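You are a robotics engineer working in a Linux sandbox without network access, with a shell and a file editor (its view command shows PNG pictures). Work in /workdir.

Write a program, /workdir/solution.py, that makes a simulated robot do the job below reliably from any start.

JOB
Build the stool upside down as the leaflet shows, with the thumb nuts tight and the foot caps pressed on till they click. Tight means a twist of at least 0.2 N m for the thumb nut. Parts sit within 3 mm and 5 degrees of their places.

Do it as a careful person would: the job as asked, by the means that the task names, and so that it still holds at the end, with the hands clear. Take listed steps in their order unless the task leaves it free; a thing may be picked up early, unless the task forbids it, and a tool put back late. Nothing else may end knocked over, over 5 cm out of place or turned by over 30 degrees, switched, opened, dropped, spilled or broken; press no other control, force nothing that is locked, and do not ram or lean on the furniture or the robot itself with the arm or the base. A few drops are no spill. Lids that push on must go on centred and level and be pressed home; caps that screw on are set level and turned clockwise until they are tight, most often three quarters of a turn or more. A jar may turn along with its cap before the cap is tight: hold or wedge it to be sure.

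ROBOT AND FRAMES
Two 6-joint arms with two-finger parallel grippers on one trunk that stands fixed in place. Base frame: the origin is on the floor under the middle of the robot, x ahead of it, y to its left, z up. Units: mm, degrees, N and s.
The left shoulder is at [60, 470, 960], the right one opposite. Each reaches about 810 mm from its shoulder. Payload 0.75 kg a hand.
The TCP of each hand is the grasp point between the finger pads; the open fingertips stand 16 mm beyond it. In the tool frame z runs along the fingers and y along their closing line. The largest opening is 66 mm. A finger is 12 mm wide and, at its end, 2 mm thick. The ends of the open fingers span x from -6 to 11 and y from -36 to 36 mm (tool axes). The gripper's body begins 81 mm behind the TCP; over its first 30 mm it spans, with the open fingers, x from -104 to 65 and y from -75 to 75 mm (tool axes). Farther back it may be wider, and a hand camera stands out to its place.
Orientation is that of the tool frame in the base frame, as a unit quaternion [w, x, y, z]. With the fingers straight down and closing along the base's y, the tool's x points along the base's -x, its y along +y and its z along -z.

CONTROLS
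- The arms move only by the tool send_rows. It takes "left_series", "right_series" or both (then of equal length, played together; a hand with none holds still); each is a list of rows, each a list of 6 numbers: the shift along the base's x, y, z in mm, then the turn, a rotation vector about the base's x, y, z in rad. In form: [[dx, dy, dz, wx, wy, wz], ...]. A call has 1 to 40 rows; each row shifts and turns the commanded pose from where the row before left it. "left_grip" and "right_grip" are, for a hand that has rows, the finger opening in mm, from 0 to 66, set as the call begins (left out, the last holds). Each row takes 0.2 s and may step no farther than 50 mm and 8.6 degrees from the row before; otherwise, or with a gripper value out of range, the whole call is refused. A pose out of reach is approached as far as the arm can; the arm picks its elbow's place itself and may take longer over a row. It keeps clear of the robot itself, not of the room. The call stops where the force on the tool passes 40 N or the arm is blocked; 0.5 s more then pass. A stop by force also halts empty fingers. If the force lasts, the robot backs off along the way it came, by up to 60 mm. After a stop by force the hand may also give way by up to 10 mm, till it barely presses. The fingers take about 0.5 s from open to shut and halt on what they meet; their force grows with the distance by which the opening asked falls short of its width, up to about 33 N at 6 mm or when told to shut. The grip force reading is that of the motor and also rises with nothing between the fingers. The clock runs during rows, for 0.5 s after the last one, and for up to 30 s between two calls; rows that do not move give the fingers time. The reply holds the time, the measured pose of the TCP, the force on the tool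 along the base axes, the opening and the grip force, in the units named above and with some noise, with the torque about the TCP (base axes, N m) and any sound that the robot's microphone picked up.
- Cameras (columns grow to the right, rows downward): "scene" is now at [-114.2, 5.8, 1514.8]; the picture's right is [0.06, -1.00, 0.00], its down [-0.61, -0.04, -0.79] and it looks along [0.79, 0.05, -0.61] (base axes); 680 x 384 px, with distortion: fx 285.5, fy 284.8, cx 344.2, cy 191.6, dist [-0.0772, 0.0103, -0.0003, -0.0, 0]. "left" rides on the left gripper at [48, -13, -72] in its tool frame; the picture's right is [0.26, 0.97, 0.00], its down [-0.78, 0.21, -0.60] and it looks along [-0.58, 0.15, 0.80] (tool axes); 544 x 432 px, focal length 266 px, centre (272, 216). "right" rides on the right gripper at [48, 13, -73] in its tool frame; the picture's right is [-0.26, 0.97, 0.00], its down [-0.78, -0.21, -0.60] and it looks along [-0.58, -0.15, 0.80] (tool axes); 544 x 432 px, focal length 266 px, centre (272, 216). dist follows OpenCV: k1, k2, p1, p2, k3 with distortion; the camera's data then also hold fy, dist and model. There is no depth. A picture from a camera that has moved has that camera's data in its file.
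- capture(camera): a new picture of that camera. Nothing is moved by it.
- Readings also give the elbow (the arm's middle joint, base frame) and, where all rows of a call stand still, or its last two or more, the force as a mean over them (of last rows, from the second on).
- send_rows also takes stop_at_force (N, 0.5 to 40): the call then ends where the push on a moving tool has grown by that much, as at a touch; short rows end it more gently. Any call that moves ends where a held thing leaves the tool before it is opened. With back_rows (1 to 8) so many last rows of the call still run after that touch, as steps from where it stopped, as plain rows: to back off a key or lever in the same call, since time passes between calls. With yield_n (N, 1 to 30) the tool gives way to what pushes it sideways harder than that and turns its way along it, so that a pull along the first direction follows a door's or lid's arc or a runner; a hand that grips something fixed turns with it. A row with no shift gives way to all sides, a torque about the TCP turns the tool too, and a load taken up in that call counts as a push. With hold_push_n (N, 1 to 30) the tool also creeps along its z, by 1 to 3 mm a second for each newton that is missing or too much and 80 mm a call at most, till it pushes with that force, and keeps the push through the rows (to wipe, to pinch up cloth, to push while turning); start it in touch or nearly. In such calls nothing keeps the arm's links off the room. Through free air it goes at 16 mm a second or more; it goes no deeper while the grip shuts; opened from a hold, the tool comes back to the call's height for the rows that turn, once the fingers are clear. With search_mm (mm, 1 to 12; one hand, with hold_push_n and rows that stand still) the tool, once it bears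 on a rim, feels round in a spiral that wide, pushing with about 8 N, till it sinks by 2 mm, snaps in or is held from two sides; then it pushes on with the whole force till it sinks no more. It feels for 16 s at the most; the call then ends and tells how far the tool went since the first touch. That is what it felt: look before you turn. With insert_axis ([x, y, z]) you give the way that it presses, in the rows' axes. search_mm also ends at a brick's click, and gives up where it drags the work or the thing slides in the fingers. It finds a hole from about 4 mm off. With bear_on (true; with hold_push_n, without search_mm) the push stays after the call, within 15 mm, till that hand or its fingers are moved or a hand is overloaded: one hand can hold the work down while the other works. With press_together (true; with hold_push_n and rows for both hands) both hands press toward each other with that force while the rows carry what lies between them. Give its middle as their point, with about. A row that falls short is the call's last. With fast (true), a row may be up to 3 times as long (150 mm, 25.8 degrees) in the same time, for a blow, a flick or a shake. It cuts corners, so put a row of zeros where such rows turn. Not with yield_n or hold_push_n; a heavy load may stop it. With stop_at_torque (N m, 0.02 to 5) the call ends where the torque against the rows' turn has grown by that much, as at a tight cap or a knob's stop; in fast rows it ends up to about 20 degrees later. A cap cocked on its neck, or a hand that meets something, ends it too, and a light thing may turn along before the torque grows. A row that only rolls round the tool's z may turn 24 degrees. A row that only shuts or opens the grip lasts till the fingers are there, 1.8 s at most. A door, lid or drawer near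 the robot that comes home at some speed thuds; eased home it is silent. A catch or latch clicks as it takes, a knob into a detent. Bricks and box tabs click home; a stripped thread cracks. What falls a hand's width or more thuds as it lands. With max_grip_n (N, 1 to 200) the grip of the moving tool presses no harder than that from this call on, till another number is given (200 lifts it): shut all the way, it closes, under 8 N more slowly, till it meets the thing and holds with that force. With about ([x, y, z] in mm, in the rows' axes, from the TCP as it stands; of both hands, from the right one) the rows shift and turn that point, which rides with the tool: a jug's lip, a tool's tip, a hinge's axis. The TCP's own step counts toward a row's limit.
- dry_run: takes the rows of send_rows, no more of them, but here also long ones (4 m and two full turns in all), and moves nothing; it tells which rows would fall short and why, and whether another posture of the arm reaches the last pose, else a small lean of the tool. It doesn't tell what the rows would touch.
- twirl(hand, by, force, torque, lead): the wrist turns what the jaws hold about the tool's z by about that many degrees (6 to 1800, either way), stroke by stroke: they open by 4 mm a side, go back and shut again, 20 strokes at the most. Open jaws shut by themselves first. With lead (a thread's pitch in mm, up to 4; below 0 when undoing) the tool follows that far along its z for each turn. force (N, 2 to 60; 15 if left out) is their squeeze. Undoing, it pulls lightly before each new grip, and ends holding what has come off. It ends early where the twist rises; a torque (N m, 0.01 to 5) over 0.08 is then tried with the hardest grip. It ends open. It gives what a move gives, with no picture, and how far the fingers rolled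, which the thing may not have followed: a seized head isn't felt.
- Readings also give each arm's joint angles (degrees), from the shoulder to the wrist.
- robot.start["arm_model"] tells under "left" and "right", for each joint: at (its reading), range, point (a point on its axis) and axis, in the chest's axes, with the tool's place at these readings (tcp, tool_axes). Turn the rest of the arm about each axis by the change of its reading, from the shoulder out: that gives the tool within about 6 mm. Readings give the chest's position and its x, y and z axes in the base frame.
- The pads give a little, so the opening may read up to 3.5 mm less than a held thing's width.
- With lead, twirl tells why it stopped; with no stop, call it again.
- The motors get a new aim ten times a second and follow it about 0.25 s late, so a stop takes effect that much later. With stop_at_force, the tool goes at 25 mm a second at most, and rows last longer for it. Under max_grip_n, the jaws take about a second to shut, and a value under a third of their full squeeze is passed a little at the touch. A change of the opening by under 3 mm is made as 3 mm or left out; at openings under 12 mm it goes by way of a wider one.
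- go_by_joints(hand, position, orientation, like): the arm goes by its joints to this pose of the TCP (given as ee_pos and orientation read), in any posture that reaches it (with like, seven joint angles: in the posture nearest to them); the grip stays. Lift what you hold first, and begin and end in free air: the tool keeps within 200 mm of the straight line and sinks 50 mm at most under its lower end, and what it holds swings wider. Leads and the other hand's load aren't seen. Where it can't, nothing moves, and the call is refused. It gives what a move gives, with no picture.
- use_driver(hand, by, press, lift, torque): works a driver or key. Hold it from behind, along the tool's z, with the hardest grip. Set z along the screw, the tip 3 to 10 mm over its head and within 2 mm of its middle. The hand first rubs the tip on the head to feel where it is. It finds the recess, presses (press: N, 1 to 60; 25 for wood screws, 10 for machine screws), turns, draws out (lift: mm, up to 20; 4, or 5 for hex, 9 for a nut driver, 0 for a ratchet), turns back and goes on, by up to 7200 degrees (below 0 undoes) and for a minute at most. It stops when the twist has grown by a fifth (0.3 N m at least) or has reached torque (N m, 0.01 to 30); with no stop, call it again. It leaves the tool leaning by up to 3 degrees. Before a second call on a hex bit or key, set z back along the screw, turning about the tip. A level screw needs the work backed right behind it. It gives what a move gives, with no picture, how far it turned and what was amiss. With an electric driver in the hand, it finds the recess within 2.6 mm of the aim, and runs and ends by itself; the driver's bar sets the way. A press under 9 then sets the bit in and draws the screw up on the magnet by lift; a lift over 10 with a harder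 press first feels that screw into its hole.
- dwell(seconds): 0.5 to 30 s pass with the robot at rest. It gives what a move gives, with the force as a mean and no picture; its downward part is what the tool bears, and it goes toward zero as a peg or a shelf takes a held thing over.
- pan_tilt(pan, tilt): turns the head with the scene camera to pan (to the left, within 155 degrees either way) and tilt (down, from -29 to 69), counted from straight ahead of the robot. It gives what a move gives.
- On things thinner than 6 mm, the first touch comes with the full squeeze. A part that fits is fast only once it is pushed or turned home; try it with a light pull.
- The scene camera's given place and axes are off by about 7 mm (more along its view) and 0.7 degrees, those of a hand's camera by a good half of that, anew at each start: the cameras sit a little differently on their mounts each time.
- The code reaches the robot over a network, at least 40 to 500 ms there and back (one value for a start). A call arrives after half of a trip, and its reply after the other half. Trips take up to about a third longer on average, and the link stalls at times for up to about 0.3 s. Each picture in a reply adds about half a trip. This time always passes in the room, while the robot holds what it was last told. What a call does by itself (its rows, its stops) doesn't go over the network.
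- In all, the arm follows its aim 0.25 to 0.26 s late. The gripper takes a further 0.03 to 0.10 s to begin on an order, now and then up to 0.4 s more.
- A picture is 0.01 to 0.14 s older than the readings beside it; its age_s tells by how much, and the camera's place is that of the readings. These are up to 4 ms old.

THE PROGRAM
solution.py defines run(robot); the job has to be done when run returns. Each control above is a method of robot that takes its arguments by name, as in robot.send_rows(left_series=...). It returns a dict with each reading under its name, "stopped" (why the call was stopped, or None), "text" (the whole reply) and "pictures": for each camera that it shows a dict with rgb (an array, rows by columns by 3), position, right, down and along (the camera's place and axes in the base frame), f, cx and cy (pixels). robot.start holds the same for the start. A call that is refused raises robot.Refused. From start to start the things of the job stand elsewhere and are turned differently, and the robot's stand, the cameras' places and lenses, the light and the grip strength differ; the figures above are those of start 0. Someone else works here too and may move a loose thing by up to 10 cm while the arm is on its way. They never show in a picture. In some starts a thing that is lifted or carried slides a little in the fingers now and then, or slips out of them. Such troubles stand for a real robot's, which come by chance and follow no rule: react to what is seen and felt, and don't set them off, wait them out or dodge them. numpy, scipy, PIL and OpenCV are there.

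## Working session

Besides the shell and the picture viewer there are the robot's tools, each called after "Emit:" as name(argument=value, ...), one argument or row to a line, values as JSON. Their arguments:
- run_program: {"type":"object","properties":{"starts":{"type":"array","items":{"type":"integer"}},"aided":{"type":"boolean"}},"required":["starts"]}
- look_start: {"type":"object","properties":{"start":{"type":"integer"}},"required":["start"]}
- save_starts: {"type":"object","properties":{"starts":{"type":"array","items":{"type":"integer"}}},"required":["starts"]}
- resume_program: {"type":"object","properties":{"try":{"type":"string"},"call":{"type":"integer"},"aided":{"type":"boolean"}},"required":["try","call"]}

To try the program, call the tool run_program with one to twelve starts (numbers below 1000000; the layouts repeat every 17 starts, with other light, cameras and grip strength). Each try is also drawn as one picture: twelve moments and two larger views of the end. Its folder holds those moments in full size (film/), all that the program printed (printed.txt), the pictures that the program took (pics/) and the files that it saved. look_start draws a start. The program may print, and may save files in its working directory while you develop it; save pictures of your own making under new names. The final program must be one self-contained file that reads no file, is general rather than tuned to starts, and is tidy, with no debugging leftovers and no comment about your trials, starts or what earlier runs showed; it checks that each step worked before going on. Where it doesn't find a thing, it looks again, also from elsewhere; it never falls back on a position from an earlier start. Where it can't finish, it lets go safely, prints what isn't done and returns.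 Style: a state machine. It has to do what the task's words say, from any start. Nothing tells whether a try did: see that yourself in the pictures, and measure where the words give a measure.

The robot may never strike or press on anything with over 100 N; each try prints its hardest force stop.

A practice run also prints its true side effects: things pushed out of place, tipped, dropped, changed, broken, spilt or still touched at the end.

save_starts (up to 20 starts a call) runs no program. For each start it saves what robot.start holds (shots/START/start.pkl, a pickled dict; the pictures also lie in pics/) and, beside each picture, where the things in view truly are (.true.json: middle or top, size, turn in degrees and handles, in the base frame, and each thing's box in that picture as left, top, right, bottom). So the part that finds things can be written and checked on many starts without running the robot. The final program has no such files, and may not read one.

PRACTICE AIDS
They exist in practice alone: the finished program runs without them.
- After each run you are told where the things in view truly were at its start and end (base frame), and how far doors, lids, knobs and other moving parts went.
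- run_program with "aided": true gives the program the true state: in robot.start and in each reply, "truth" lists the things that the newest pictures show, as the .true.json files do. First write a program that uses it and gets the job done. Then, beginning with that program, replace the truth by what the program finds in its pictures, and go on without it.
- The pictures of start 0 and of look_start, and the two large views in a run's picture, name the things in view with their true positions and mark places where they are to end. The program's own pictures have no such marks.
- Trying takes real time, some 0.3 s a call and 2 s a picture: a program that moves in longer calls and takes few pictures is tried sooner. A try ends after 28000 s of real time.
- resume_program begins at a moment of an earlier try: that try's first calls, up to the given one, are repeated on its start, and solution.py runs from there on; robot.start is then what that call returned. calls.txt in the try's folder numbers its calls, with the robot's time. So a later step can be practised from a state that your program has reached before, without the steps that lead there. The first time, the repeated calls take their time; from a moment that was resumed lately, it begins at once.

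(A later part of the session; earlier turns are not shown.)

```bash
cd /workdir; cat src/e_parts.py src/h_world.py src/i_room.py
```

```text
# ---------------------------------------------------------------- the parts

SEAT_HALF, SEAT_TOP, STUD_TOP, STUD_AT, POST_AT = 150.0, 22.0, 42.0, 70.0, 125.0
POST_TOP, PLATE_TOP, STRAP_TOP, WASHER_TOP, NUT_TOP, CAP_TOP, CAP_DEPTH = 178.0, 3.0, 5.0, 2.0, 17.0, 24.0, 18.0
REST_TOP, PEG_TOP, PEGS = 14.0, 18.0, (-75, -25, 25, 75)
PLATE_HOLE = np.array([55.0, 55.0, 0.0])
CORNERS = np.array([(-1, -1), (1, -1), (1, 1), (-1, 1)])


class Kind:
    """A kind of thing: its shape, the boxes that it fills, and points inside and outside by which it is spotted."""

    def __init__(self, name, period, boxes, shape=(), paint=None, inside=(), outside=()):
        self.name, self.period, self.shape, self.paint = name, period, shape, paint
        self.boxes = np.array(boxes, float).reshape(-1, 3, 2)
        self.inside, self.outside = (np.vstack(p) if p else None for p in (inside, outside))
        self.corners = np.vstack([grid(*box) for box in self.boxes])
        self.middle = (self.corners.min(0) + self.corners.max(0)) / 2
        self.radius = np.linalg.norm((self.corners - self.middle)[:, :2], axis=1).max()
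        self.least_support = 0.2 if paint == "black" else 0.3


def seat_kind():
    levels = [(2, 0), (0, 2), (0, SEAT_TOP - 2), (2, SEAT_TOP)]
    shape = [Solid([(rounded_square(SEAT_HALF - inset, 12 - inset), z) for inset, z in levels], "wood")]
    boxes = [(-SEAT_HALF, SEAT_HALF, -SEAT_HALF, SEAT_HALF, 0, SEAT_TOP)]
    for x, y in CORNERS * STUD_AT:
        shape.append(turned([(3, SEAT_TOP), (3, STUD_TOP - 0.8), (2.2, STUD_TOP)], "steel", (x, y), 16))
        boxes.append((x - 3, x + 3, y - 3, y + 3, SEAT_TOP, STUD_TOP))
    for corner, place in itertools.product(CORNERS, ((125, 49), (49, 125))):
        shape.append(turned([(2, SEAT_TOP), (2, 29), (0.8, 31)], "steel", corner * place, 8))
    return Kind("seat", 90, boxes, shape, "wood", [along(rounded_square(142, 12), SEAT_TOP, 40), along(circle(50), SEAT_TOP, 8)],
                [along(rounded_square(165, 20), 11, 40)])


def leg_kind():
    plate = np.array([[8, 8], [82, 8], [82, 66], [66, 82], [8, 82]], float)
    shape = [prism(rounded_square(8, 1.2, 2), 0, POST_TOP, "gold"),
             prism(oblong(8, 88, -7.8, 7.8), 0, 15.8, "gold"), prism(oblong(-7.8, 7.8, 8, 88), 0, 15.8, "gold"),
             prism(plate, 0, PLATE_TOP, "gold"), Hole(PLATE_HOLE + PLATE_TOP * Z, 3.4, "gold"),
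             Hole((76, 0, 16), 2.3, "gold"), Hole((0, 76, 16), 2.3, "gold")]
    boxes = [(-8, 8, -8, 8, 0, POST_TOP), (8, 88, -8, 8, 0, 16), (-8, 8, 8, 88, 0, 16), (8, 82, 8, 82, 0, PLATE_TOP)]
    inside = [grid([0], [0], range(30, 171, 10)), along(oblong(0, 73, 0, 73), 6, 20), along(circle(18, (38, 38)), 6, 4)]
    outside = [along(oblong(-22, 98, -22, 98), 6, 28), grid((-15, 15), (-15, 15), (90, 130, 170))]
    return Kind("leg", 360, boxes, shape, "gold", inside, outside)


SEAT, LEG = seat_kind(), leg_kind()
STRAP = Kind("strap", 180, (-85, 85, -12, 12, 0, STRAP_TOP),
             [prism(oblong(-85, 85, -12, 12), 0, STRAP_TOP, "black", False),
              *(Hole((x, 0, STRAP_TOP), 4.4, "black") for x in (-STUD_AT, STUD_AT))],
             "black", [along(oblong(-80, 80, -7, 7), 4, 30)], [along(oblong(-93, 93, -20, 20), 4, 40)])
WASHER = Kind("washer", 0, (-9, 9, -9, 9, 0, WASHER_TOP),
              [turned([(10, 0), (10, WASHER_TOP)], "steel"), Hole((0, 0, WASHER_TOP), 3.5, "steel")],
              "steel", [along(circle(7), 2, 12)], [along(circle(14), 2, 16)])
NUT = Kind("nut", 0, (-12, 12, -12, 12, 0, NUT_TOP),
           [turned([(13, 7), (13, NUT_TOP - 1), (12, NUT_TOP)], "black"), turned([(7, 0), (7, 7)], "black"),
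            Hole((0, 0, NUT_TOP), 3.4, "black")],
           "black", [along(circle(9), 12, 12), along(circle(4), 12, 4)], [along(circle(23), 12, 20)])
CAP = Kind("cap", 90, (-11, 11, -11, 11, 0, CAP_TOP), [prism(oblong(-10.9, 10.9, -10.9, 10.9), 0, CAP_TOP - 0.2, "black")],
           "black", [NUT.inside], [NUT.outside])
RACK = Kind("washer board", 180, [(-100, 100, -18, 18, 0, 6), *((x - 4, x + 4, -4, 4, 0, 21) for x in PEGS)],
            [prism(oblong(-100, 100, -18, 18), 0, 6, "wood", False)],
            "wood", [along(oblong(-95, 95, -12, 12), 6, 30)], [along(oblong(-110, 110, -28, 28), 6, 40)])
REST = Kind("strap rest", 180, [(x - 7, x + 7, -30, 30, 0, REST_TOP) for x in (-46, 46)])
LEAFLET = Kind("leaflet", 360, [(15 * k, 130 - 15 * k, -212, 212, 100 * k, 100 * k + 100) for k in range(3)], (), "steel",
               [grid([3], np.linspace(-200, 200, 21), [8]), grid([10], (-204, -198, 198, 204), [30])],
               [grid([-12], np.linspace(-200, 200, 21), [0]), grid([10], (-232, -222, 222, 232), [30])])


# ---------------------------------------------------------------- the things on the table

STOCK = {SEAT: 1, RACK: 1, LEG: 4, STRAP: 2, NUT: 4, CAP: 4, WASHER: 4}
WORK_AREA = np.array([215.0, 950, -720, 720])
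RESTING, ASKEW = spread((5, 5, 0.15), 0.1, 4), spread((5, 5, 4), 5, 5)


def overlap(area, centre, reach):
    return np.clip(np.repeat(centre[:2], 2) + reach * np.array([-1, 1, -1, 1]), np.repeat(area[::2], 2), np.repeat(area[1::2], 2))


class World:
    """Keeps track of the things from picture to picture."""

    def __init__(self):
        self.belief = Belief()
        self.table = Thing(Pose(None, (0, 0, TABLE_Z)))
        self.belief.add(self.table, spread((0, 0, 3), 0))
        self.things, self.outline, self.grain = [], None, 0.0

    @property
    def seat(self):
        return next(iter(self.of(SEAT)), None)

    def of(self, kind):
        return [t for t in self.things if t.kind is kind]

    def short_of(self):
        return [kind for kind, count in STOCK.items() if len(self.of(kind)) < count]

    def add(self, kind, place, sigmas):
        thing = Thing(place, None, kind)
        self.belief.add(thing, np.zeros(6))
        self.things.append(thing)
        self.lay(thing, place, sigmas)
        return thing

    def lay(self, thing, place, sigmas):
        bearer = self.seat if thing.kind is not SEAT and self.over_seat(place(thing.kind.middle)) else self.table
        self.belief.hand_over(thing, bearer, bearer.place.inv * place, sigmas)

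    def forget(self, thing):
        self.things = [t for t in self.things if t is not thing and t.bearer is not thing]

    def over_seat(self, point):
        return self.seat is not None and abs(self.seat.place.inv(point)[:2]).max() < SEAT_HALF

    def inside_table(self, point):
        return cv2.pointPolygonTest(self.outline, tuple(point[:2].tolist()), True)

    def lies_flat(self, thing):
        """Whether it lies on a surface, not on a peg."""
        return thing.bearer is not self.table or thing.pose.t[2] < PEG_TOP / 2

    def ground(self, kind, point):
        """How high above the table a thing of this kind lies at this point."""
        if kind is not SEAT and self.over_seat(point):
            return SEAT_TOP
        if kind is WASHER and any(np.all(abs(t.place.inv(point)[:2]) < (100, 18)) for t in self.of(RACK)):
            return PEG_TOP
        if kind is STRAP and (len(self.of(REST)) < 2 or any(np.linalg.norm((t.place.t - point)[:2]) < 35 for t in self.of(REST))):
            return REST_TOP
        return 0.0

    def in_view(self, picture, thing):
        """The share of the thing that nothing hides."""
        points = thing.place(thing.kind.inside)
        shown = picture.shows(picture.project(points))
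        for other in self.things:
            if other is not thing:
                for part in other.shape[:4]:
                    if isinstance(part, Solid):
                        shown &= ~part.hides(other.place.inv(points), other.place.inv(picture.pose.t))
        return shown.mean()

    def study(self, picture, camera, reach):
        """Learns from a picture where the things within reach are, and which have gone or come. Returns their support."""
        near = [t for t in self.things if t.shape and np.linalg.norm(t.place.t - picture.pose.t) < reach + 150 * (t.kind is SEAT)]
        near = [t for t in near if picture.shows(picture.project(t.place(t.kind.inside)), -40).any()]
        self._take_bearings(picture, camera, near)
        support = self.belief.fit(picture, camera, near, near)
        sure = any(s >= t.kind.least_support for t, s in support.items()) or self._doubt(camera) < 1.0
        if sure:
            anew = [t for t in near if t.loose and self._review(picture, t, support.get(t))]
            anew += self._discover(picture, reach)
            support.update(self.belief.fit(picture, camera, anew, near + anew))
        if support.get(self.seat, 0) > SEAT.least_support and not any(t.bearer is self.seat for t in self.of(LEG)):
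            self.grain += grain(picture, self.seat.place)
        return support

    def _doubt(self, camera):
        """By how many degrees the camera may be turned from where it is thought to look."""
        rates = camera.rates(camera.place.t, len(self.belief.cov))[3:]
        return math.degrees(np.sqrt(np.trace(rates @ self.belief.cov @ rates.T)))

    def _take_bearings(self, picture, camera, things):
        doubt, marks = self._doubt(camera), [t for t in things if t.kind in (SEAT, LEG, STRAP, RACK) and t.loose]
        if doubt > 1.8 and marks:
            found, likely = coarse_turn(picture, marks, min(2.2 * doubt, 14))
            dbg("  bearings", "%.1f" % doubt, np.degrees(found), likely)  #DBG
            if likely:
                self.belief.observe(camera.rates(camera.place.t, len(self.belief.cov))[3:], found, np.radians([1.0] * 3))
                picture.pose = camera.place

    def _review(self, picture, thing, support):
        """Looks for a thing that the picture does not bear out. Tells whether it was found elsewhere."""
        if thing not in self.things or self.in_view(picture, thing) < (0.25 if thing.kind is SEAT else 0.6):
            return False
        others = [t for t in self.things if t is not thing and t.bearer is not thing and t.kind not in (SEAT, RACK, REST)]
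        claim(picture, others)
        suits = likeness(picture, thing.kind, thing.place) / picture.shows(picture.project(thing.place(thing.kind.inside))).mean()
        support = support or 0.0
        fair = support >= thing.kind.least_support and (suits > 0.3 or thing.kind is SEAT)
        if fair and (support > 0.5 or thing.kind is SEAT):
            return self._sort_again(picture, thing, others)
        area = overlap(WORK_AREA, thing.place.t, 25 if fair else 130)
        for kind, place, sigmas, better in self._sightings(picture, thing.kind, area, others):
            if better > (support + 0.12) * fair and (kind is thing.kind or np.linalg.norm(place.t - thing.place.t) < 12):
                turned_by = wrap(place.yaw - thing.place.yaw, kind.period) if kind.period else 0
                dbg("  found again", thing.kind.name, thing.place.t, "->", kind.name, place.t, "%.0f" % turned_by, support, "%.2f %.2f" % (suits, better))  #DBG
                thing.kind = kind
                self.lay(thing, Pose.flat(*place.t, thing.place.yaw + turned_by), sigmas)
                return True
        if suits < 0.25 and not fair and thing.kind is not SEAT:
            dbg("  gone", thing.kind.name, thing.place.t, support, "%.2f" % suits)  #DBG
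            self.forget(thing)
        return False

    def _sort_again(self, picture, thing, others):
        """Tells nut from cap anew when this is the clearest view of it yet."""
        clarity = self._clarity(picture, thing.place)
        if thing.kind not in (NUT, CAP) or clarity < 1.1 * thing.clarity or self.in_view(picture, thing) < 1:
            return False
        thing.clarity = clarity
        kind, place, _ = self._nut_or_cap(picture, thing.place, others)
        if kind is thing.kind and (kind is NUT or abs(wrap(place.yaw - thing.place.yaw, 90)) < 8):
            return False
        dbg("  sorted again", thing.kind.name, "->", kind.name, place.t)  #DBG
        thing.kind = kind
        self.lay(thing, place, RESTING)
        return True

    @staticmethod
    def _clarity(picture, place):
        sight = picture.pose.t - place.t
        return picture.f * sight[2] / (sight @ sight)

    @staticmethod
    def _nut_or_cap(picture, place, others):
        screens = [(t.shape, t.place) for t in others if np.linalg.norm(t.place.t - place.t) < 250]
        nut = fit_alone(picture, NUT, place, spread((5, 5, 0), 0), screens)
        caps = [fit_alone(picture, CAP, Pose.flat(*place.t, place.yaw + yaw), spread((5, 5, 0), 0, 15), screens) for yaw in (0, 30, 60)]
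        cap = max(caps, key=lambda fit: fit[2])
        dbg("  nut/cap", place.t, "clar %.2f hole %.2f nut %.2f %.2f cap %.2f %.2f" % (World._clarity(picture, place), hole_depth(picture, nut[0]), *nut[1:], *cap[1:]))  #DBG
        return (NUT, *nut[:2]) if hole_depth(picture, nut[0]) + nut[2] - cap[2] > 0.08 else (CAP, *cap[:2])

    def _sightings(self, picture, kind, area, others):
        """Things of this kind that the picture shows in the area, besides the others: kind, place, spread and support."""
        levels = {0.0, self.ground(kind, np.r_[area[::2], 0]), *(self.ground(kind, t.place.t) for t in self.things)}
        hits = [p for level in levels for p in spot(picture, kind, area, self.table.place.t[2] + level, 0.4 if kind is SEAT else 0.55)[:12]
                if self.ground(kind, p.t) == level and self.inside_table(p(kind.middle)) > 8]
        screens = [(t.shape, t.place) for t in others]
        for place in sorted(hits, key=lambda p: -likeness(picture, kind, p)):
            if likeness(picture, kind, place) < (0.4 if kind is SEAT else 0.55):
                continue
            sort = kind
            if kind in (NUT, CAP):
                sort, place, support = self._nut_or_cap(picture, place, others)
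            else:
                starts = [place * Pose.flat(*kind.middle, yaw) * Pose(None, -kind.middle) for yaw in ((0, 90, 180, 270) if kind is LEG else (0,))]
                place, support, _ = max((fit_alone(picture, kind, p, spread((5, 5, 0), 0, 8), screens) for p in starts), key=lambda fit: fit[2])
            dbg("  sighting", sort.name, place.t, "sup %.2f like %.2f shine %.2f" % (support, likeness(picture, kind, place), shine(picture, kind, place)))  #DBG
            if kind is SEAT or (support > 0.45 and self._shade_suits(picture, kind, place)):
                yield sort, place, ASKEW if kind is not SEAT and self.over_seat(place.t) else RESTING, support

    @staticmethod
    def _shade_suits(picture, kind, place):
        return {"black": shine(picture, kind, place) < -0.15, "steel": shine(picture, kind, place) > -0.2}.get(kind.paint, True)

    def _discover(self, picture, reach):
        """Adds the things that the picture shows and that are still wanting."""
        found, area = [], overlap(WORK_AREA, picture.pose.t, reach)
        for kind in dict.fromkeys(NUT if kind is CAP else kind for kind in self.short_of()):
            if kind in (WASHER, NUT) and picture.pose.t[2] > 1300:
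                continue
            others = [t for t in self.things if t.kind not in (SEAT, RACK, REST)]
            claim(picture, others)
            for sort, place, sigmas, support in self._sightings(picture, kind, area, others):
                if np.linalg.norm(place.t - picture.pose.t) > reach:
                    continue
                thing = self.add(sort, place, sigmas)
                dbg("  new", sort.name, place.t, "%.0f" % place.yaw, "%.2f" % support)  #DBG
                thing.clarity = self._clarity(picture, place)
                if sort is STRAP and len(self.of(REST)) < 2:
                    self.add(REST, place.shifted(-REST_TOP * Z), np.zeros(6))
                found.append(thing)
                others.append(thing)
                claim(picture, others)
                if kind is not NUT and kind not in self.short_of():
                    break
        return found

    def chart(self, picture):
        """Takes the table's outline and the leaflet's place from a picture of the whole table."""
        self.outline = table_outline(picture)
        for place in spot(picture, LEAFLET, (450, 1000, -500, 500), TABLE_Z, 0.7)[:1]:
            self.add(LEAFLET, place, np.zeros(6))


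# ---------------------------------------------------------------- keeping clear

ROBOT = Kind("robot", 0, [(-400, 190, -700, 700, 0, 835), (-60, 135, 400, 540, 835, 1020), (-60, 135, -540, -400, 835, 1020)])
BODY_BEADS = [*((0, y, -97, 19) for y in np.linspace(-58, 58, 7)), (-80, 0, -118, 31), (-42, 0, -120, 26), (35, 0, -103, 22),
              (0, 0, -135, 38), (0, 0, -170, 36), (0, 0, -200, 38)]
FOREARM_SHARES, FOREARM_RADIUS = np.linspace(0.12, 0.85, 7), 30.0
DETOURS = grid((0, 60, 130, 220), (-90, 0, 90), (0, 40, 90, 150, 220))


def hand_beads(arm, width):
    """Spheres (x, y, z, radius) that fill the hand, in the tool's frame."""
    beads = [*BODY_BEADS, (48, -13 * arm.side, -83, 17)]
    for depth, side in itertools.product((1.3, 4.5, 9, 15, 22, 31, 42, 55, 70), (1, -1)):
        radius = 1.15 + 0.17 * depth
        for x in np.linspace(-1.9 - 0.363 * depth + radius, 8.2 + 0.2 * depth - radius, 3):
            beads.append((x, side * (width / 2 + 0.1 * depth + radius), 16.3 - depth, radius))
    return np.array(beads)


def thing_beads(kind, pose):
    """Spheres that fill a thing at this pose."""
    beads = []
    for box in kind.boxes:
        radius = np.ptp(box, axis=1).min() / 2
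        axes = [np.linspace(low + radius, high - radius, math.ceil((high - low - 2 * radius) / 20) + 1) for low, high in box]
        beads += [(*point, radius) for point in pose(grid(*axes))]
    return np.array(beads)


def awkwardness(q):
    """The cost of a posture: stretched out, with the wrist straight, or near a joint's end."""
    cost = beyond(-q[..., 2], -50, 12) + beyond(-q[..., 2], -28, 1.5) + beyond(-q[..., 4], -35, 7) + beyond(abs(q[..., 3]), 70, 30)
    cost += np.sum(beyond(q, JOINT_HIGH - 16, 4) + beyond(-q, -JOINT_LOW - 16, 4), -1)
    return np.where(np.isnan(cost), np.inf, cost)


class Room:
    """What stands in the way of an arm."""

    def __init__(self, solids, floor=-np.inf):
        self.solids, self.floor = solids, floor

    @staticmethod
    def of(world, without=None):
        standing = [(t.kind, t.place) for t in world.things if t is not without and not isinstance(t.bearer, Arm)]
        return Room([(ROBOT, Pose()), *standing], world.table.place.t[2])

    def gaps(self, points):
        """How far each point is from the nearest thing, 100 mm at most."""
        flat = points.reshape(-1, 3)
        gaps = np.minimum(flat[:, 2] - self.floor, 100)
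        for kind, place in self.solids:
            corners = place(kind.corners)
            near = np.arange(len(flat))
            for axis in (2, 1, 0):
                values = flat[near, axis]
                near = near[(values > corners[:, axis].min() - 70) & (values < corners[:, axis].max() + 70)]
            local = place.inv(flat[near])[:, None]
            out = np.maximum(kind.boxes[..., 0] - local, local - kind.boxes[..., 1])
            gaps[near] = np.minimum(gaps[near], np.min(np.linalg.norm(np.maximum(out, 0), axis=2) + np.minimum(out.max(2), 0), 1))
        return gaps.reshape(points.shape[:-1])

    def crowding(self, points, radii):
        """The cost of spheres lying nearer to things than is safe; the larger ones need more room."""
        want = 1.2 + 0.45 * radii
        short = np.max(1 - (self.gaps(points) - radii) / want, -1)
        return beyond(short, 0, 0.35) + beyond(short, 0.85, 0.05)

    def rate(self, arm, q, beads):
        """The cost of each posture, with the hand and the forearm among the things."""
        cost = awkwardness(q)
        fair = cost < 25
        cost[fair] += self.crowding(*arm_beads(arm, q[fair], beads))
        return cost


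def arm_beads(arm, q, beads):
    """The centres and radii of the spheres of the hand and the forearm."""
    links = Links(arm.shoulder, q)
    forearm = links.wrist[..., None, :] + FOREARM_SHARES[:, None] * (links.elbow - links.wrist)[..., None, :]
    return np.concatenate([links.tool(beads[:, :3]), forearm], -2), np.r_[beads[:, 3], np.full(len(FOREARM_SHARES), FOREARM_RADIUS)]


class Route:
    """A way for an arm from where it is to a posture, by two points at most that are raised or drawn in."""

    def __init__(self, room, arm, goal, beads, upright=None):
        self.room, self.arm, self.beads, self.upright = room, arm, beads, upright
        start, goal = arm.q + arm.errors[OFFSETS], goal + arm.errors[OFFSETS]
        outs, ins = self._detours(start), self._detours(goal)
        leaving, arriving = self._cost(self._between(start, outs, 9)), self._cost(self._between(ins, goal, 9))
        tips = [Links(arm.shoulder, q).tool.t for q in (outs, ins)]
        least = leaving[:, None] + arriving + np.linalg.norm(tips[0][:, None] - tips[1], axis=2)
        best, corners = np.inf, (start, goal)
        for i, j in np.transpose(np.unravel_index(np.argsort(least, axis=None)[:400], least.shape)):
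            if least[i, j] > 0.8 * best:
                break
            cost = leaving[i] + arriving[j] + self._cost(self._between(outs[i], ins[j], self._count(outs[i], ins[j], 3.0)))
            if cost < best:
                best, corners = cost, (start, outs[i], ins[j], goal)
        self.q = np.vstack([self._between(a, b, self._count(a, b, 1.0)) for a, b in zip(corners, corners[1:])])
        self.steps, self.gaps = self._measure(self.q)

    def _detours(self, q):
        tool = Links(self.arm.shoulder, q).tool
        shifts = DETOURS @ about(2, heading(self.arm.shoulder - tool.t)).T
        found = solve_joints(self.arm.shoulder, Pose(np.tile(tool.r, (len(shifts), 1, 1)), tool.t + shifts), q)
        return np.vstack([q, found[shifts.any(1) & (awkwardness(found) < 12)]])

    @staticmethod
    def _count(a, b, degrees):
        return int(np.max(abs(b - a) * (1, 1, 1, 0.5, 0.5, 0.3)) / degrees) + 3

    def _between(self, a, b, count):
        """Postures from a to b, with the wrist turned so that what has to stay upright does."""
        q = a[..., None, :] + np.linspace(0, 1, count)[:, None] * (b - a)[..., None, :]
        if self.upright is None:
            return q
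        links = Links(self.arm.shoulder, q)
        r = turn(np.cross(links.tool.r @ self.upright, Z).reshape(-1, 3)).reshape(links.tool.r.shape) @ links.tool.r
        righted = solve_joints(self.arm.shoulder, Pose(r, links.wrist + HAND * r[..., 2]), q)
        return np.where(np.isnan(righted), q, righted)

    def _measure(self, q):
        points, radii = arm_beads(self.arm, q, self.beads)
        return np.linalg.norm(np.diff(points, axis=-3), axis=-1).max(-1), np.min(self.room.gaps(points) - radii, -1)

    def _cost(self, q):
        steps, gaps = self._measure(q)
        danger = beyond(-gaps, -30, 10) + 8 * beyond(-gaps, -10, 3) + 0.2 * awkwardness(q)
        return np.sum(steps * (1 + (danger[..., 1:] + danger[..., :-1]) / 2), -1)

    def path(self, fastest):
        """The joint readings for each row: slow near things and at both ends."""
        way = np.r_[0, np.cumsum(self.steps)]
        speed = np.clip(10 + 0.9 * ndimage.minimum_filter1d(self.gaps, 9), 12, fastest)
        speed = np.minimum(speed, 5 + np.sqrt(22 * np.minimum(way, way[-1] - way)))
        times = np.r_[0, np.cumsum(2 * self.steps / (speed[1:] + speed[:-1]))]
        marks = np.linspace(0, times[-1], int(times[-1]) + 2)[1:]
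        return list(np.transpose([np.interp(marks, times, angles) for angles in self.q.T]) - self.arm.errors[OFFSETS])
```

```bash
cd /workdir; cat src/j_cell.py src/k_plan.py
```

```text
# ---------------------------------------------------------------- moving and looking

FINE = spread((0.4, 0.4, 1.5), 0.8)
CREEP = np.r_[0.4, 0.1, 0.4, np.radians([0.3, 1, 0.3])]


class Cell:
    """The robot, its moves and its pictures."""

    def __init__(self, robot):
        self.robot, self.world = robot, World()
        self.belief = self.world.belief
        self.arms = [Arm(name, robot.start, self.belief) for name in SIDES]
        self.head, self.heard = None, ""

    def take_in(self, reply):
        for arm in self.arms:
            arm.read(reply)
        self.heard += "".join(line for line in reply["text"].splitlines() if line.startswith("heard"))
        return reply

    def aim_anew(self, arm, q=None):
        """Sets the arm's command outright, by default so that it rests where it is."""
        q = arm.q if q is None else q
        arm.aim = q - arm.band(q)[0]
        tool = Links(arm.shoulder, arm.aim).tool
        x, y, z, w = Rotation.from_matrix(tool.r).as_quat().tolist()
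        self.take_in(self.robot.go_by_joints(hand=arm.name, position=tool.t.tolist(), orientation=[w, x, y, z],
                                             like=np.insert(arm.aim * arm.signs, 2, 0).tolist()))

    def play(self, arm, rows, grip=None, **options):
        """Sends rows to one arm and returns the reply."""
        if grip is not None:
            options[arm.name + "_grip"] = float(np.clip(grip, 0, 66))
        for first in range(0, len(rows), 40):
            reply = self.take_in(self.robot.send_rows(**{arm.name + "_series": rows[first:first + 40]}, **options))
            if reply["stopped"]:
                self.aim_anew(arm)
                break
        return reply

    def send(self, arm, aims, grip=None):
        """Leads the command through these aims."""
        stopped = self.play(arm, arm.rows(aims), grip)["stopped"]
        if stopped:
            raise Upset(stopped)

    def follow(self, arm, path, grip=None, free=True):
        """Takes the joints through these angles, one set for each row."""
        aims = arm.aims_along(path)
        before = ([arm.q] + path)[max(len(path) - 3, 0)]
        arm.ripple[:], arm.parked = 0, False
        self.send(arm, aims + aims[-1:], grip)
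        dbg("  follow", arm.name[0], len(path), "miss", arm.q - path[-1], "F", arm.force)  #DBG
        if free and abs(arm.q - path[-1]).max() > 4:
            self.aim_anew(arm)
            raise Upset("the arm was held up")
        if free:
            arm.learn(before + arm.q - path[-1] if len(path) > 1 else before, 0.25)

    def nudge(self, arm, shift, free=True):
        """Shifts the command without turning it, which the motors follow more finely."""
        before = arm.q
        aim = solve_joints(arm.shoulder, Links(arm.shoulder, arm.aim).tool.shifted(shift), arm.aim)
        if np.isnan(aim).any():
            raise Upset("out of reach")
        self.send(arm, [aim, aim])
        if free:
            arm.learn(before, 0.0)

    def line(self, arm, goal, step=20.0, grip=None, free=True):
        """Moves the tool straight to this pose, easing in at the end."""
        start, q, path = arm.place, arm.q, []
        twist = goal.minus(start)
        count = int(1.5 * max(np.linalg.norm(twist[:3]) / step, np.linalg.norm(twist[3:]) * 250 / step)) + 1
        for share in np.sin(np.arange(1, count + 1) / count * np.pi / 2):
            q = arm.joints_for(start.nudged(twist * share), q)
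            path.append(q)
        self.follow(arm, path, grip, free)

    def travel(self, arm, goal, grip=None):
        """Takes the tool to this pose round whatever is in the way, with the other arm parked."""
        for other in self.arms:
            if other is not arm:
                self.park(other)
        self._go(arm, goal, grip)

    def park(self, arm):
        if not arm.parked:
            self._go(arm, Pose(about(2, 20 * arm.side) @ DOWN, (300, 600 * arm.side, 1060)))
            arm.parked = True

    def _go(self, arm, goal, grip=None):
        held, beads = arm.held, hand_beads(arm, max(arm.width, grip or 0))
        upright = held.pose.r[:, 2] if held and held.kind is LEG and held.place.lean < 15 else None
        if held:
            beads = np.vstack([beads, thing_beads(held.kind, held.pose)])
        route = Route(Room.of(self.world), arm, arm.joints_for(goal, None), beads, upright)
        dbg("  route", arm.name[0], "to", goal.t, "q", route.q[-1].round(), "length %.0f least gap %.1f" % (route.steps.sum(), route.gaps.min()))  #DBG
        if route.gaps.min() < min(route.gaps[0], route.gaps[-1], 2) - 1:
            raise Upset("no free way")
        self.follow(arm, route.path(32 if upright is not None else 48), grip)

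    def steer(self, arm, frame, move, tolerance, free=True):
        """Makes a small move with a frame on the tool."""
        now = arm.place * frame
        shift, expected = arm.shift_for(now.t, move, tolerance)
        if not free or abs((expected - move) / tolerance).max() < 0.85:
            self.nudge(arm, shift, free)
            dbg("  nudge", D(move), "by", shift, "exp", D(expected), "got", D((arm.place * frame).minus(now)))  #DBG
        else:
            rates = arm.true_links(arm.q)[0].rates(now.t) / tolerance[:, None]
            self.follow(arm, [arm.q + np.linalg.solve(rates.T @ rates + 0.5 * np.eye(6), rates.T @ (move / tolerance))])
            dbg("  joints", D(move), "got", D((arm.place * frame).minus(now)))  #DBG

    def settle(self, arm, frame, goal, tolerance, tries=5):
        """Brings a frame on the tool to its goal. Returns the miss, in tolerances."""
        for _ in range(tries):
            miss = goal.minus(arm.place * frame)
            if np.all(abs(miss) < tolerance):
                break
            self.steer(arm, frame, miss, tolerance)
        return abs(goal.minus(arm.place * frame) / tolerance).max()

    def feel_in(self, arm, frame, goal):
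        """Sinks the mouth of a hole over what is to go into it, whose top is at the goal. Tells whether it went in."""
        touches = 0
        for _ in range(32):
            now = arm.place * frame
            move = np.r_[goal.t - now.t, 0, 0, 0]
            height, pent = -move[2], arm.pent_up(now.t)[2]
            dbg("  feel", D(now.minus(goal)), "pent", arm.pent_up(now.t))  #DBG
            if height < -2.8:
                return True
            if pent < -1.5 and height < 1.2 or pent < -4:
                touches += 1
                move[2] = min(-3 - pent, 0)
                if touches > 3:
                    move[:2] += 0.4 * math.sqrt(touches - 3) * np.array([math.cos(2.4 * touches), math.sin(2.4 * touches)])
            elif np.linalg.norm(move[:2]) > 0.6 and height > 0:
                move[2] = -max(0.4 * (height - 1), 0.3)
            else:
                move[2] = -height - 4
            self.steer(arm, frame, move, FINE, free=False)
        return False

    def lower(self, arm, frame, goal, press=0.0):
        """Lowers a frame on the tool to its goal, or till so much of the way is pent up. Returns the height that is left."""
        for _ in range(14):
            now = arm.place * frame
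            move = np.r_[goal.t - now.t, 0, 0, 0]
            height, pent = -move[2], -arm.pent_up(now.t)[2]
            dbg("  lower", D(now.minus(goal)), "pent", arm.pent_up(now.t), "F", arm.force)  #DBG
            if pent > (press if height < 1.5 else press + 5) or height < (-2.5 if press else 0.8):
                break
            move[2] = -np.clip(max(height, 0) + 1.3 * press - pent, 1.5, 7)
            self.steer(arm, frame, move, FINE, free=False)
        return (arm.place * frame).t[2] - goal.t[2]

    def push(self, arm, point, force):
        """Presses straight down with a point of the tool, from where the arm stands."""
        arm.load, arm.load_at = -force, point
        middle, slack = arm.band(arm.q)
        arm.load = 0.0
        aim = arm.q - middle + slack * (0, 0.5, 0, 0, 0, 0)
        self.send(arm, [arm.aim + (aim - arm.aim) * share for share in (0.4, 0.7, 1, 1)])

    def grip(self, arm, width):
        self.send(arm, [arm.aim] * 3, width)

    def look(self, arm, reach=400.0):
        """Takes a picture with the hand's camera and learns from it. Returns the support of the things in it."""
        picture = arm.develop(self.robot.capture(camera=arm.name)["pictures"][arm.name])
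        before = arm.place, arm.held and arm.held.pose  #DBG
        if arm.held:
            self.belief.loosen(arm.held, CREEP, GRIP)
        support = self.world.study(picture, arm.camera, reach)
        dbg("  look", arm.name[0], D(arm.place.minus(before[0])), " ".join("%s %.2f" % (t.kind.name[:4], s) for t, s in support.items()), *(("| held", support.get(arm.held), D(arm.held.pose.minus(before[1]))) if arm.held else ()))  #DBG
        dbg_look(self, picture, list(support), support)  #DBG
        return support

    def overlook(self):
        """Takes a picture of the whole table with the head's camera and learns from it."""
        if self.head is None:
            self.take_in(self.robot.pan_tilt(pan=0, tilt=52))
        picture = Picture(self.robot.capture(camera="scene")["pictures"]["scene"])
        if self.head is None:
            self.head = Thing(picture.given)
            self.belief.add(self.head, spread(5, 0.5))
            self.world.chart(picture)
        picture.pose = self.head.place
        for arm in self.arms:
            links = arm.true_links(arm.q)[0]
            block = grid(*[(-1, 1)] * 3)
            for ends, radius in (((links.shoulder, links.elbow), 55), ((links.elbow, links.wrist), 45)):
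                picture.cover(picture.blocked, np.vstack([end + radius * block for end in ends]))
            picture.cover(picture.blocked, arm.place(np.vstack([grid((-104, 65), (-75, 75), (-200, -80)), grid([3], (-40, 40), [16])])))
        support = self.world.study(picture, self.head, 1500)
        dbg("  overlook", " ".join("%s %.2f" % (t.kind.name[:4], s) for t, s in support.items()))  #DBG
        dbg_look(self, picture, list(support), support)  #DBG
        return picture


# ---------------------------------------------------------------- choosing grasps and moves

class Handling:
    """How a kind of thing is gripped: at what height and width, how many ways round, and how far the hand may lean."""

    def __init__(self, height, width, opening, turns, most_tilt, ease, entry=0.0, weight=0.0, standoff=45.0, offsets=(0,), watched=()):
        self.width, self.opening, self.ease, self.entry, self.weight, self.standoff = width, opening, ease, entry, weight, standoff
        self.watched = np.reshape(watched, (-1, 3))
        self.yaws = np.arange(turns) * (360 // turns)
        self.tilts, self.offsets = grid(range(-most_tilt, most_tilt + 1, 5), offsets).T
        leaning = Pose(about(1, self.tilts) @ DOWN, self.offsets[:, None] * X + height * Z) * Pose(None, -GRIP)
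        self.grasps = Pose(about(2, self.yaws)[:, None]) * leaning


HANDLING = {
    SEAT: Handling(0, 5.3, 24, 24, 40, 20),
    LEG: Handling(130, 16, 45, 4, 70, 30, entry=20, weight=6.5, standoff=75,
                  watched=[(0, 0, 8), (40, 0, 16), (0, 40, 16), (85, 0, 16), (0, 85, 16), PLATE_HOLE]),
    STRAP: Handling(3, 23.5, 40, 2, 50, 22, entry=17, weight=1.5, offsets=(-28, -14, 0, 14, 28), watched=[(-70, 0, 5), (70, 0, 5)]),
    WASHER: Handling(1, 18.6, 32, 24, 50, 18, entry=12),
    NUT: Handling(11, 25.1, 38, 24, 45, 18, entry=10),
    CAP: Handling(15, 21.3, 36, 4, 50, 22, entry=18)}
RELAY_COST, WORST_COST, NUT_REACH = 4.0, 60.0, 655.0
STUDS = np.c_[CORNERS * STUD_AT, np.full(4, 33.0)]


class Move:
    """One arm takes a thing with this grasp and leaves it at the goal."""

    def __init__(self, cost, arm, thing, grasp, goal, turn=0):
        self.cost, self.arm, self.thing, self.grasp, self.goal, self.turn = cost, arm, thing, grasp, goal, turn
        self.slot = None


def cheapest(options):
    return min(options, key=lambda option: option.cost)


class Planner:
    """Rates grasps by posture and room, and puts moves together from them."""

    def __init__(self, world, arms, start):
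        self.world, self.arms, self.shunned = world, arms, []
        self.handicaps = {(arm, kind): self._handicap(arm, kind, start["pictures"][arm.name]) for arm in arms for kind in HANDLING}

    @staticmethod
    def _handicap(arm, kind, data):
        """The cost of each grasp wherever the thing is: how near the hand comes to it, and how little the camera sees of it."""
        handling = HANDLING[kind]
        cost = 0.15 * (handling.offsets / 14) ** 2 + beyond(-handling.tilts, 10, 45) + np.zeros((len(handling.yaws), 1))
        if kind is LEG:
            beads = hand_beads(arm, handling.opening)
            cost += Room([(kind, Pose())]).crowding(handling.grasps(beads[:, :3]), beads[:, 3])
        if len(handling.watched):
            picture = Picture(data)
            arm.mask_fingers(picture, handling.width)
            cost += 2.5 * (1 - picture.shows(picture.project(arm.place(handling.grasps.inv(handling.watched)))).mean(-1))
        return cost

    def ratings(self, arm, kind, place, room=None, flat=False):
        """The cost of each grasp on a thing at this place, or at each of these places."""
        handling = HANDLING[kind]
        tools = Pose(place.r[..., None, None, :, :], place.t[..., None, None, :]) * handling.grasps
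        lean = 180 - tools.lean
        cost = self.handicaps[arm, kind] + (lean / handling.ease) ** 2 + (flat and kind is WASHER) * beyond(lean, 15, 5)
        for tool in self.shunned:
            cost = cost + 2.5 * (np.linalg.norm(tools.t - tool.t, axis=-1) < 15) * (np.linalg.norm(tools.r - tool.r, axis=(-2, -1)) < 0.5)
        rise = 4 + (kind is WASHER) * 5 * np.sin(np.radians(lean))[..., None]
        poses = tools.shifted(rise * Z), tools.shifted((handling.entry + 28) * Z), tools * Pose(None, -handling.standoff * Z)
        q = np.stack([solve_joints(arm.shoulder, pose) for pose in poses]) - arm.errors[OFFSETS] * (0, 0, 0, 1, 1, 1)
        if room is None:
            return cost + awkwardness(q).max(0)
        return cost + room.rate(arm, q, hand_beads(arm, handling.opening)).max(0)

    @staticmethod
    def _pairs(kind, first, second):
        """The cost of each way to take a thing at one place and leave it at another."""
        yaws = HANDLING[kind].yaws
        barred = np.where((yaws - yaws[:, None]) % (kind.period or 1), np.inf, 0)
        return first[..., :, None, :] + second[..., None, :, :] + barred[..., None]

    def _move(self, arm, thing, goal, first, second):
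        handling, costs = HANDLING[thing.kind], self._pairs(thing.kind, first, second)
        i, j, style = np.unravel_index(np.argmin(costs), costs.shape)
        cost = min(costs[i, j, style], 1e3) + np.linalg.norm(goal.t - thing.place.t) / 400
        turned = handling.yaws[j] - handling.yaws[i]
        return Move(cost, arm, thing, handling.grasps[i, style], goal * Pose(about(2, turned)), turned)

    def _takes(self, thing):
        return self._both(thing, thing.place, self.world.lies_flat(thing))

    def _both(self, thing, place, flat=False):
        room = Room.of(self.world, thing)
        return {arm: self.ratings(arm, thing.kind, place, room, flat) for arm in self.arms}

    def next_move(self, things, slots):
        """Shares the things out among the slots and returns the move to make first: into a slot, or to a spot on the way."""
        kind, seat = things[0].kind, self.world.seat.place
        takes = {thing: self._takes(thing) for thing in things}
        leaves = {(thing, slot): self._both(thing, seat * slot.pose) for thing in things for slot in slots}
        direct = [[cheapest(self._move(arm, thing, seat * slot.pose, takes[thing][arm], leaves[thing, slot][arm]) for arm in self.arms)
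                   for slot in slots] for thing in things]
        apart = [[min(c.min() for c in takes[thing].values()) + min(c.min() for c in leaves[thing, slot].values())
                  + np.linalg.norm(thing.place.t - seat(slot.pose.t)) / 100 + RELAY_COST for slot in slots] for thing in things]
        costs = np.minimum([[move.cost for move in row] for row in direct], apart)
        pairs = zip(*optimize.linear_sum_assignment(costs))
        i, j = min(pairs, key=lambda pair: costs[pair] - seat(slots[pair[1]].pose.t)[0] / (10 if kind is LEG else 100))
        move = direct[i][j]
        move.slot = slots[j]
        dbg("  direct", kind.name, things[i].place.t, "->", move.goal.t, move.arm.name, "%.1f" % move.cost, "apart %.1f" % apart[i][j])  #DBG
        if move.cost < apart[i][j] - np.linalg.norm(move.goal.t - things[i].place.t) / 100 + 2:
            return move
        return cheapest([move, self.to_spot(things[i], leaves[things[i], slots[j]])])

    def _spots(self, thing, keep_out):
        """Free places on the table and the seat, with the thing turned in several ways."""
        world, kind, room = self.world, thing.kind, Room.of(self.world, thing)
        points = grid(range(250, 660, 30), range(-570, 571, 30), [world.table.place.t[2]])
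        points = np.array([p for p in points if not world.over_seat(p) and world.inside_table(p) > 25 + kind.radius]).reshape(-1, 3)
        if keep_out is not None:
            points = points[[not keep_out(p, kind.radius + 10) for p in points]]
        elif kind is not LEG:
            marks = [mark for mark in range(-120, 121, 20) if abs(mark) + kind.radius < SEAT_HALF]
            points = np.vstack([points, world.seat.place(grid(marks, marks, [SEAT_TOP]))])
        yaws = world.seat.place.yaw + np.arange(0, kind.period or 1, 30)
        middles = Pose(np.tile(about(2, yaws), (len(points), 1, 1)), np.repeat(points, len(yaws), 0))
        halves = np.ptp(kind.corners, axis=0)[:2] / 2 + 11
        footprint = grid(*(np.linspace(-half, half, int(half / 5) + 2) for half in halves), [4])
        return middles[room.gaps(middles(footprint)).min(1) > 3.5] * Pose(None, -kind.middle * (1, 1, 0))

    def to_spot(self, thing, leaves=None, keep_out=None):
        """The move to the free spot from which the thing is best taken on."""
        kind, takes = thing.kind, self._takes(thing)

        def onward(there):
            if leaves is None:
                return np.min([costs.min((-2, -1)) for costs in there.values()], 0)
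            return np.min([self._pairs(kind, there[arm], leaves[arm]).min((-3, -2, -1)) for arm in self.arms], 0)

        spots = self._spots(thing, keep_out)
        there = {arm: self.ratings(arm, kind, spots, None, True) for arm in self.arms}
        rough = np.min([self._pairs(kind, takes[arm], there[arm]).min((-3, -2, -1)) for arm in self.arms], 0) + onward(there)
        rough += np.linalg.norm(spots.t - thing.place.t, axis=1) / 400
        best = Move(np.inf, None, thing, None, None)
        for k in np.argsort(rough)[:40]:
            if rough[k] + RELAY_COST + 0.5 > best.cost:
                break
            there = self._both(thing, spots[k], True)
            move = cheapest(self._move(arm, thing, spots[k], takes[arm], there[arm]) for arm in self.arms)
            move.cost += onward(there) + RELAY_COST
            best = cheapest([best, move])
        return best

    def put_away(self, arm):
        """The move that leaves what the arm holds on a free spot."""
        thing = arm.held
        spots = self._spots(thing, None)
        q = solve_joints(arm.shoulder, spots.shifted(7 * Z) * thing.pose.inv)
        costs = Room.of(self.world).rate(arm, q, hand_beads(arm, HANDLING[thing.kind].opening))
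        costs += self.ratings(arm, thing.kind, spots, None, True).min((-2, -1)) + np.linalg.norm(spots.t - thing.place.t, axis=1) / 100
        return Move(costs.min(), arm, thing, thing.pose.inv, spots[np.argmin(costs)])

    def shun(self, move, at_start):
        """Makes the grasp of a move that went wrong dearer, where the thing was taken or where it was to go."""
        if move and move.grasp and (at_start or move.goal):
            self.shunned.append((move.thing.place if at_start else move.goal) * move.grasp)

    def stud_reach(self, shifts):
        """How far the worst stud is from its nearer shoulder, after each of these shifts of the seat."""
        studs = self.world.seat.place(STUDS) + np.asarray(shifts)[..., None, :]
        return np.min([np.linalg.norm((studs - arm.shoulder)[..., :2], axis=-1) for arm in self.arms], 0).max(-1)

    def swept_gap(self, points, shifts):
        """How near the seat's rim comes to these points along each of these shifts."""
        ways = np.linspace(0.2, 1, 5)[:, None, None] * np.asarray(shifts)[..., None, None, :]
        return np.min(abs(self.world.seat.place.inv(points - ways)[..., :2]).max(-1), (-2, -1)) - SEAT_HALF

    def seat_shift(self):
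        """The shift that brings all studs within reach, and the things that stand in its way."""
        world, shifts = self.world, grid(range(-200, 1, 10), range(-120, 121, 10), [0])
        front = world.seat.place(grid((-150, 150), (-150, 150), [0])) + shifts[:, None]
        overhang = np.array([-min(world.inside_table(corner) for corner in corners) for corners in front])
        cost = np.linalg.norm(shifts, axis=1) / 40 + beyond(self.stud_reach(shifts), NUT_REACH - 10, 5)
        cost += beyond(overhang, 10, 20) + beyond(-front[..., 0].min(1), -255, 10)
        in_the_way = {}
        for thing in world.things:
            if thing.bearer is world.table and thing is not world.seat:
                beads = thing_beads(thing.kind, thing.place)
                beads = beads[beads[:, 2] - beads[:, 3] < world.table.place.t[2] + SEAT_TOP + 5]
                gap = self.swept_gap(beads[:, :3], shifts) - beads[:, 3].max()
                want = min(16, self.swept_gap(beads[:, :3], np.zeros(3)) - beads[:, 3].max() - 2)
                if thing.kind in (LEG, NUT, CAP):
                    in_the_way[thing] = gap < want
                    cost += 1.5 * (gap < want)
                else:
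                    cost += beyond(-gap, -want, 3)
        best = np.argmin(cost)
        return shifts[best], [thing for thing, hit in in_the_way.items() if hit[best]]

    def pinch(self, point):
        """The arm and the grasp with which the fingertips best reach this point, all in the seat's frame."""
        seat, options = self.world.seat, []
        for arm in self.arms:
            costs = self.ratings(arm, SEAT, seat.place * Pose(None, point), Room.of(self.world))
            grasp = Pose(None, point) * HANDLING[SEAT].grasps[np.unravel_index(np.argmin(costs), costs.shape)]
            options.append(Move(costs.min(), arm, seat, grasp, None))
        return cheapest(options)

    def strokes(self, nut):
        """The arm, the tool's pose in mid stroke and the stroke's angle with which the nut is best turned."""
        tilts, bearings = np.vstack([(0, 0), grid((5, 10, 14, 18, 21), range(0, 360, 20))]).T
        leans = about(2, bearings) @ about(1, tilts) @ about(2, -bearings) @ DOWN
        rolled = Pose(leans[:, None] @ about(2, np.arange(0, 360, 10)), nut.place((0, 0, 11))) * Pose(None, -GRIP * Z)
        room, best = Room.of(self.world, nut), (np.inf, None, None, 0)
        for arm in self.arms:
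            beads = hand_beads(arm, HANDLING[NUT].opening)
            low, high, back = (room.rate(arm, solve_joints(arm.shoulder, pose) - arm.errors[OFFSETS] * (0, 0, 0, 1, 1, 1), beads)
                               for pose in (rolled.shifted(-5 * Z), rolled, rolled * Pose(None, -45 * Z)))
            for count in (5, 7, 9, 11, 13):
                angle = 10 * (count - 1)
                costs = np.maximum(ndimage.maximum_filter1d(np.minimum(np.maximum(low, high), 1e3), count, 1, mode="wrap"), back)
                costs += (tilts[:, None] / 14) ** 2 + 250 / angle
                index = np.unravel_index(np.argmin(costs), costs.shape)
                best = min(best, (costs[index], arm, rolled[index], angle), key=lambda option: option[0])
        dbg("  strokes", "%.1f" % best[0], best[1].name, "tilt %.0f" % (180 - best[2].lean), best[3])  #DBG
        return best[1:]

    def view(self, point, shunned=()):
        """An arm and a pose of its tool from which its camera sees this point, away from the places that are shunned."""
        yaws, tilts, ranges = grid(range(0, 360, 30), range(-45, 46, 15), (170, 240, 320)).T
        ahead = ranges[:, None] * (-0.24, 0, 0.97) + (48, 0, -72)
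        tools = Pose(about(2, yaws) @ about(1, tilts) @ DOWN, point) * Pose(None, -ahead)
        eyes, room = tools((48, 0, -72)), Room.of(self.world)
        sight_lines = point + unit(eyes - point)[:, None] * np.arange(30, 260, 8)[:, None]
        cost = ranges / 100 + beyond(-unit(eyes - point)[:, 2], -0.9, 0.15) + 6 * (room.gaps(sight_lines).min(1) < 5)
        cost += sum(4.0 * (np.linalg.norm(eyes - eye, axis=1) < 90) for eye in shunned)
        options = []
        for arm in self.arms:
            costs = cost + room.rate(arm, solve_joints(arm.shoulder, tools), hand_beads(arm, 66) + (0, 0, 0, 12)) + 1.5 * arm.parked
            options.append(Move(costs.min(), arm, None, None, tools[np.argmin(costs)]))
        return cheapest(options)
```

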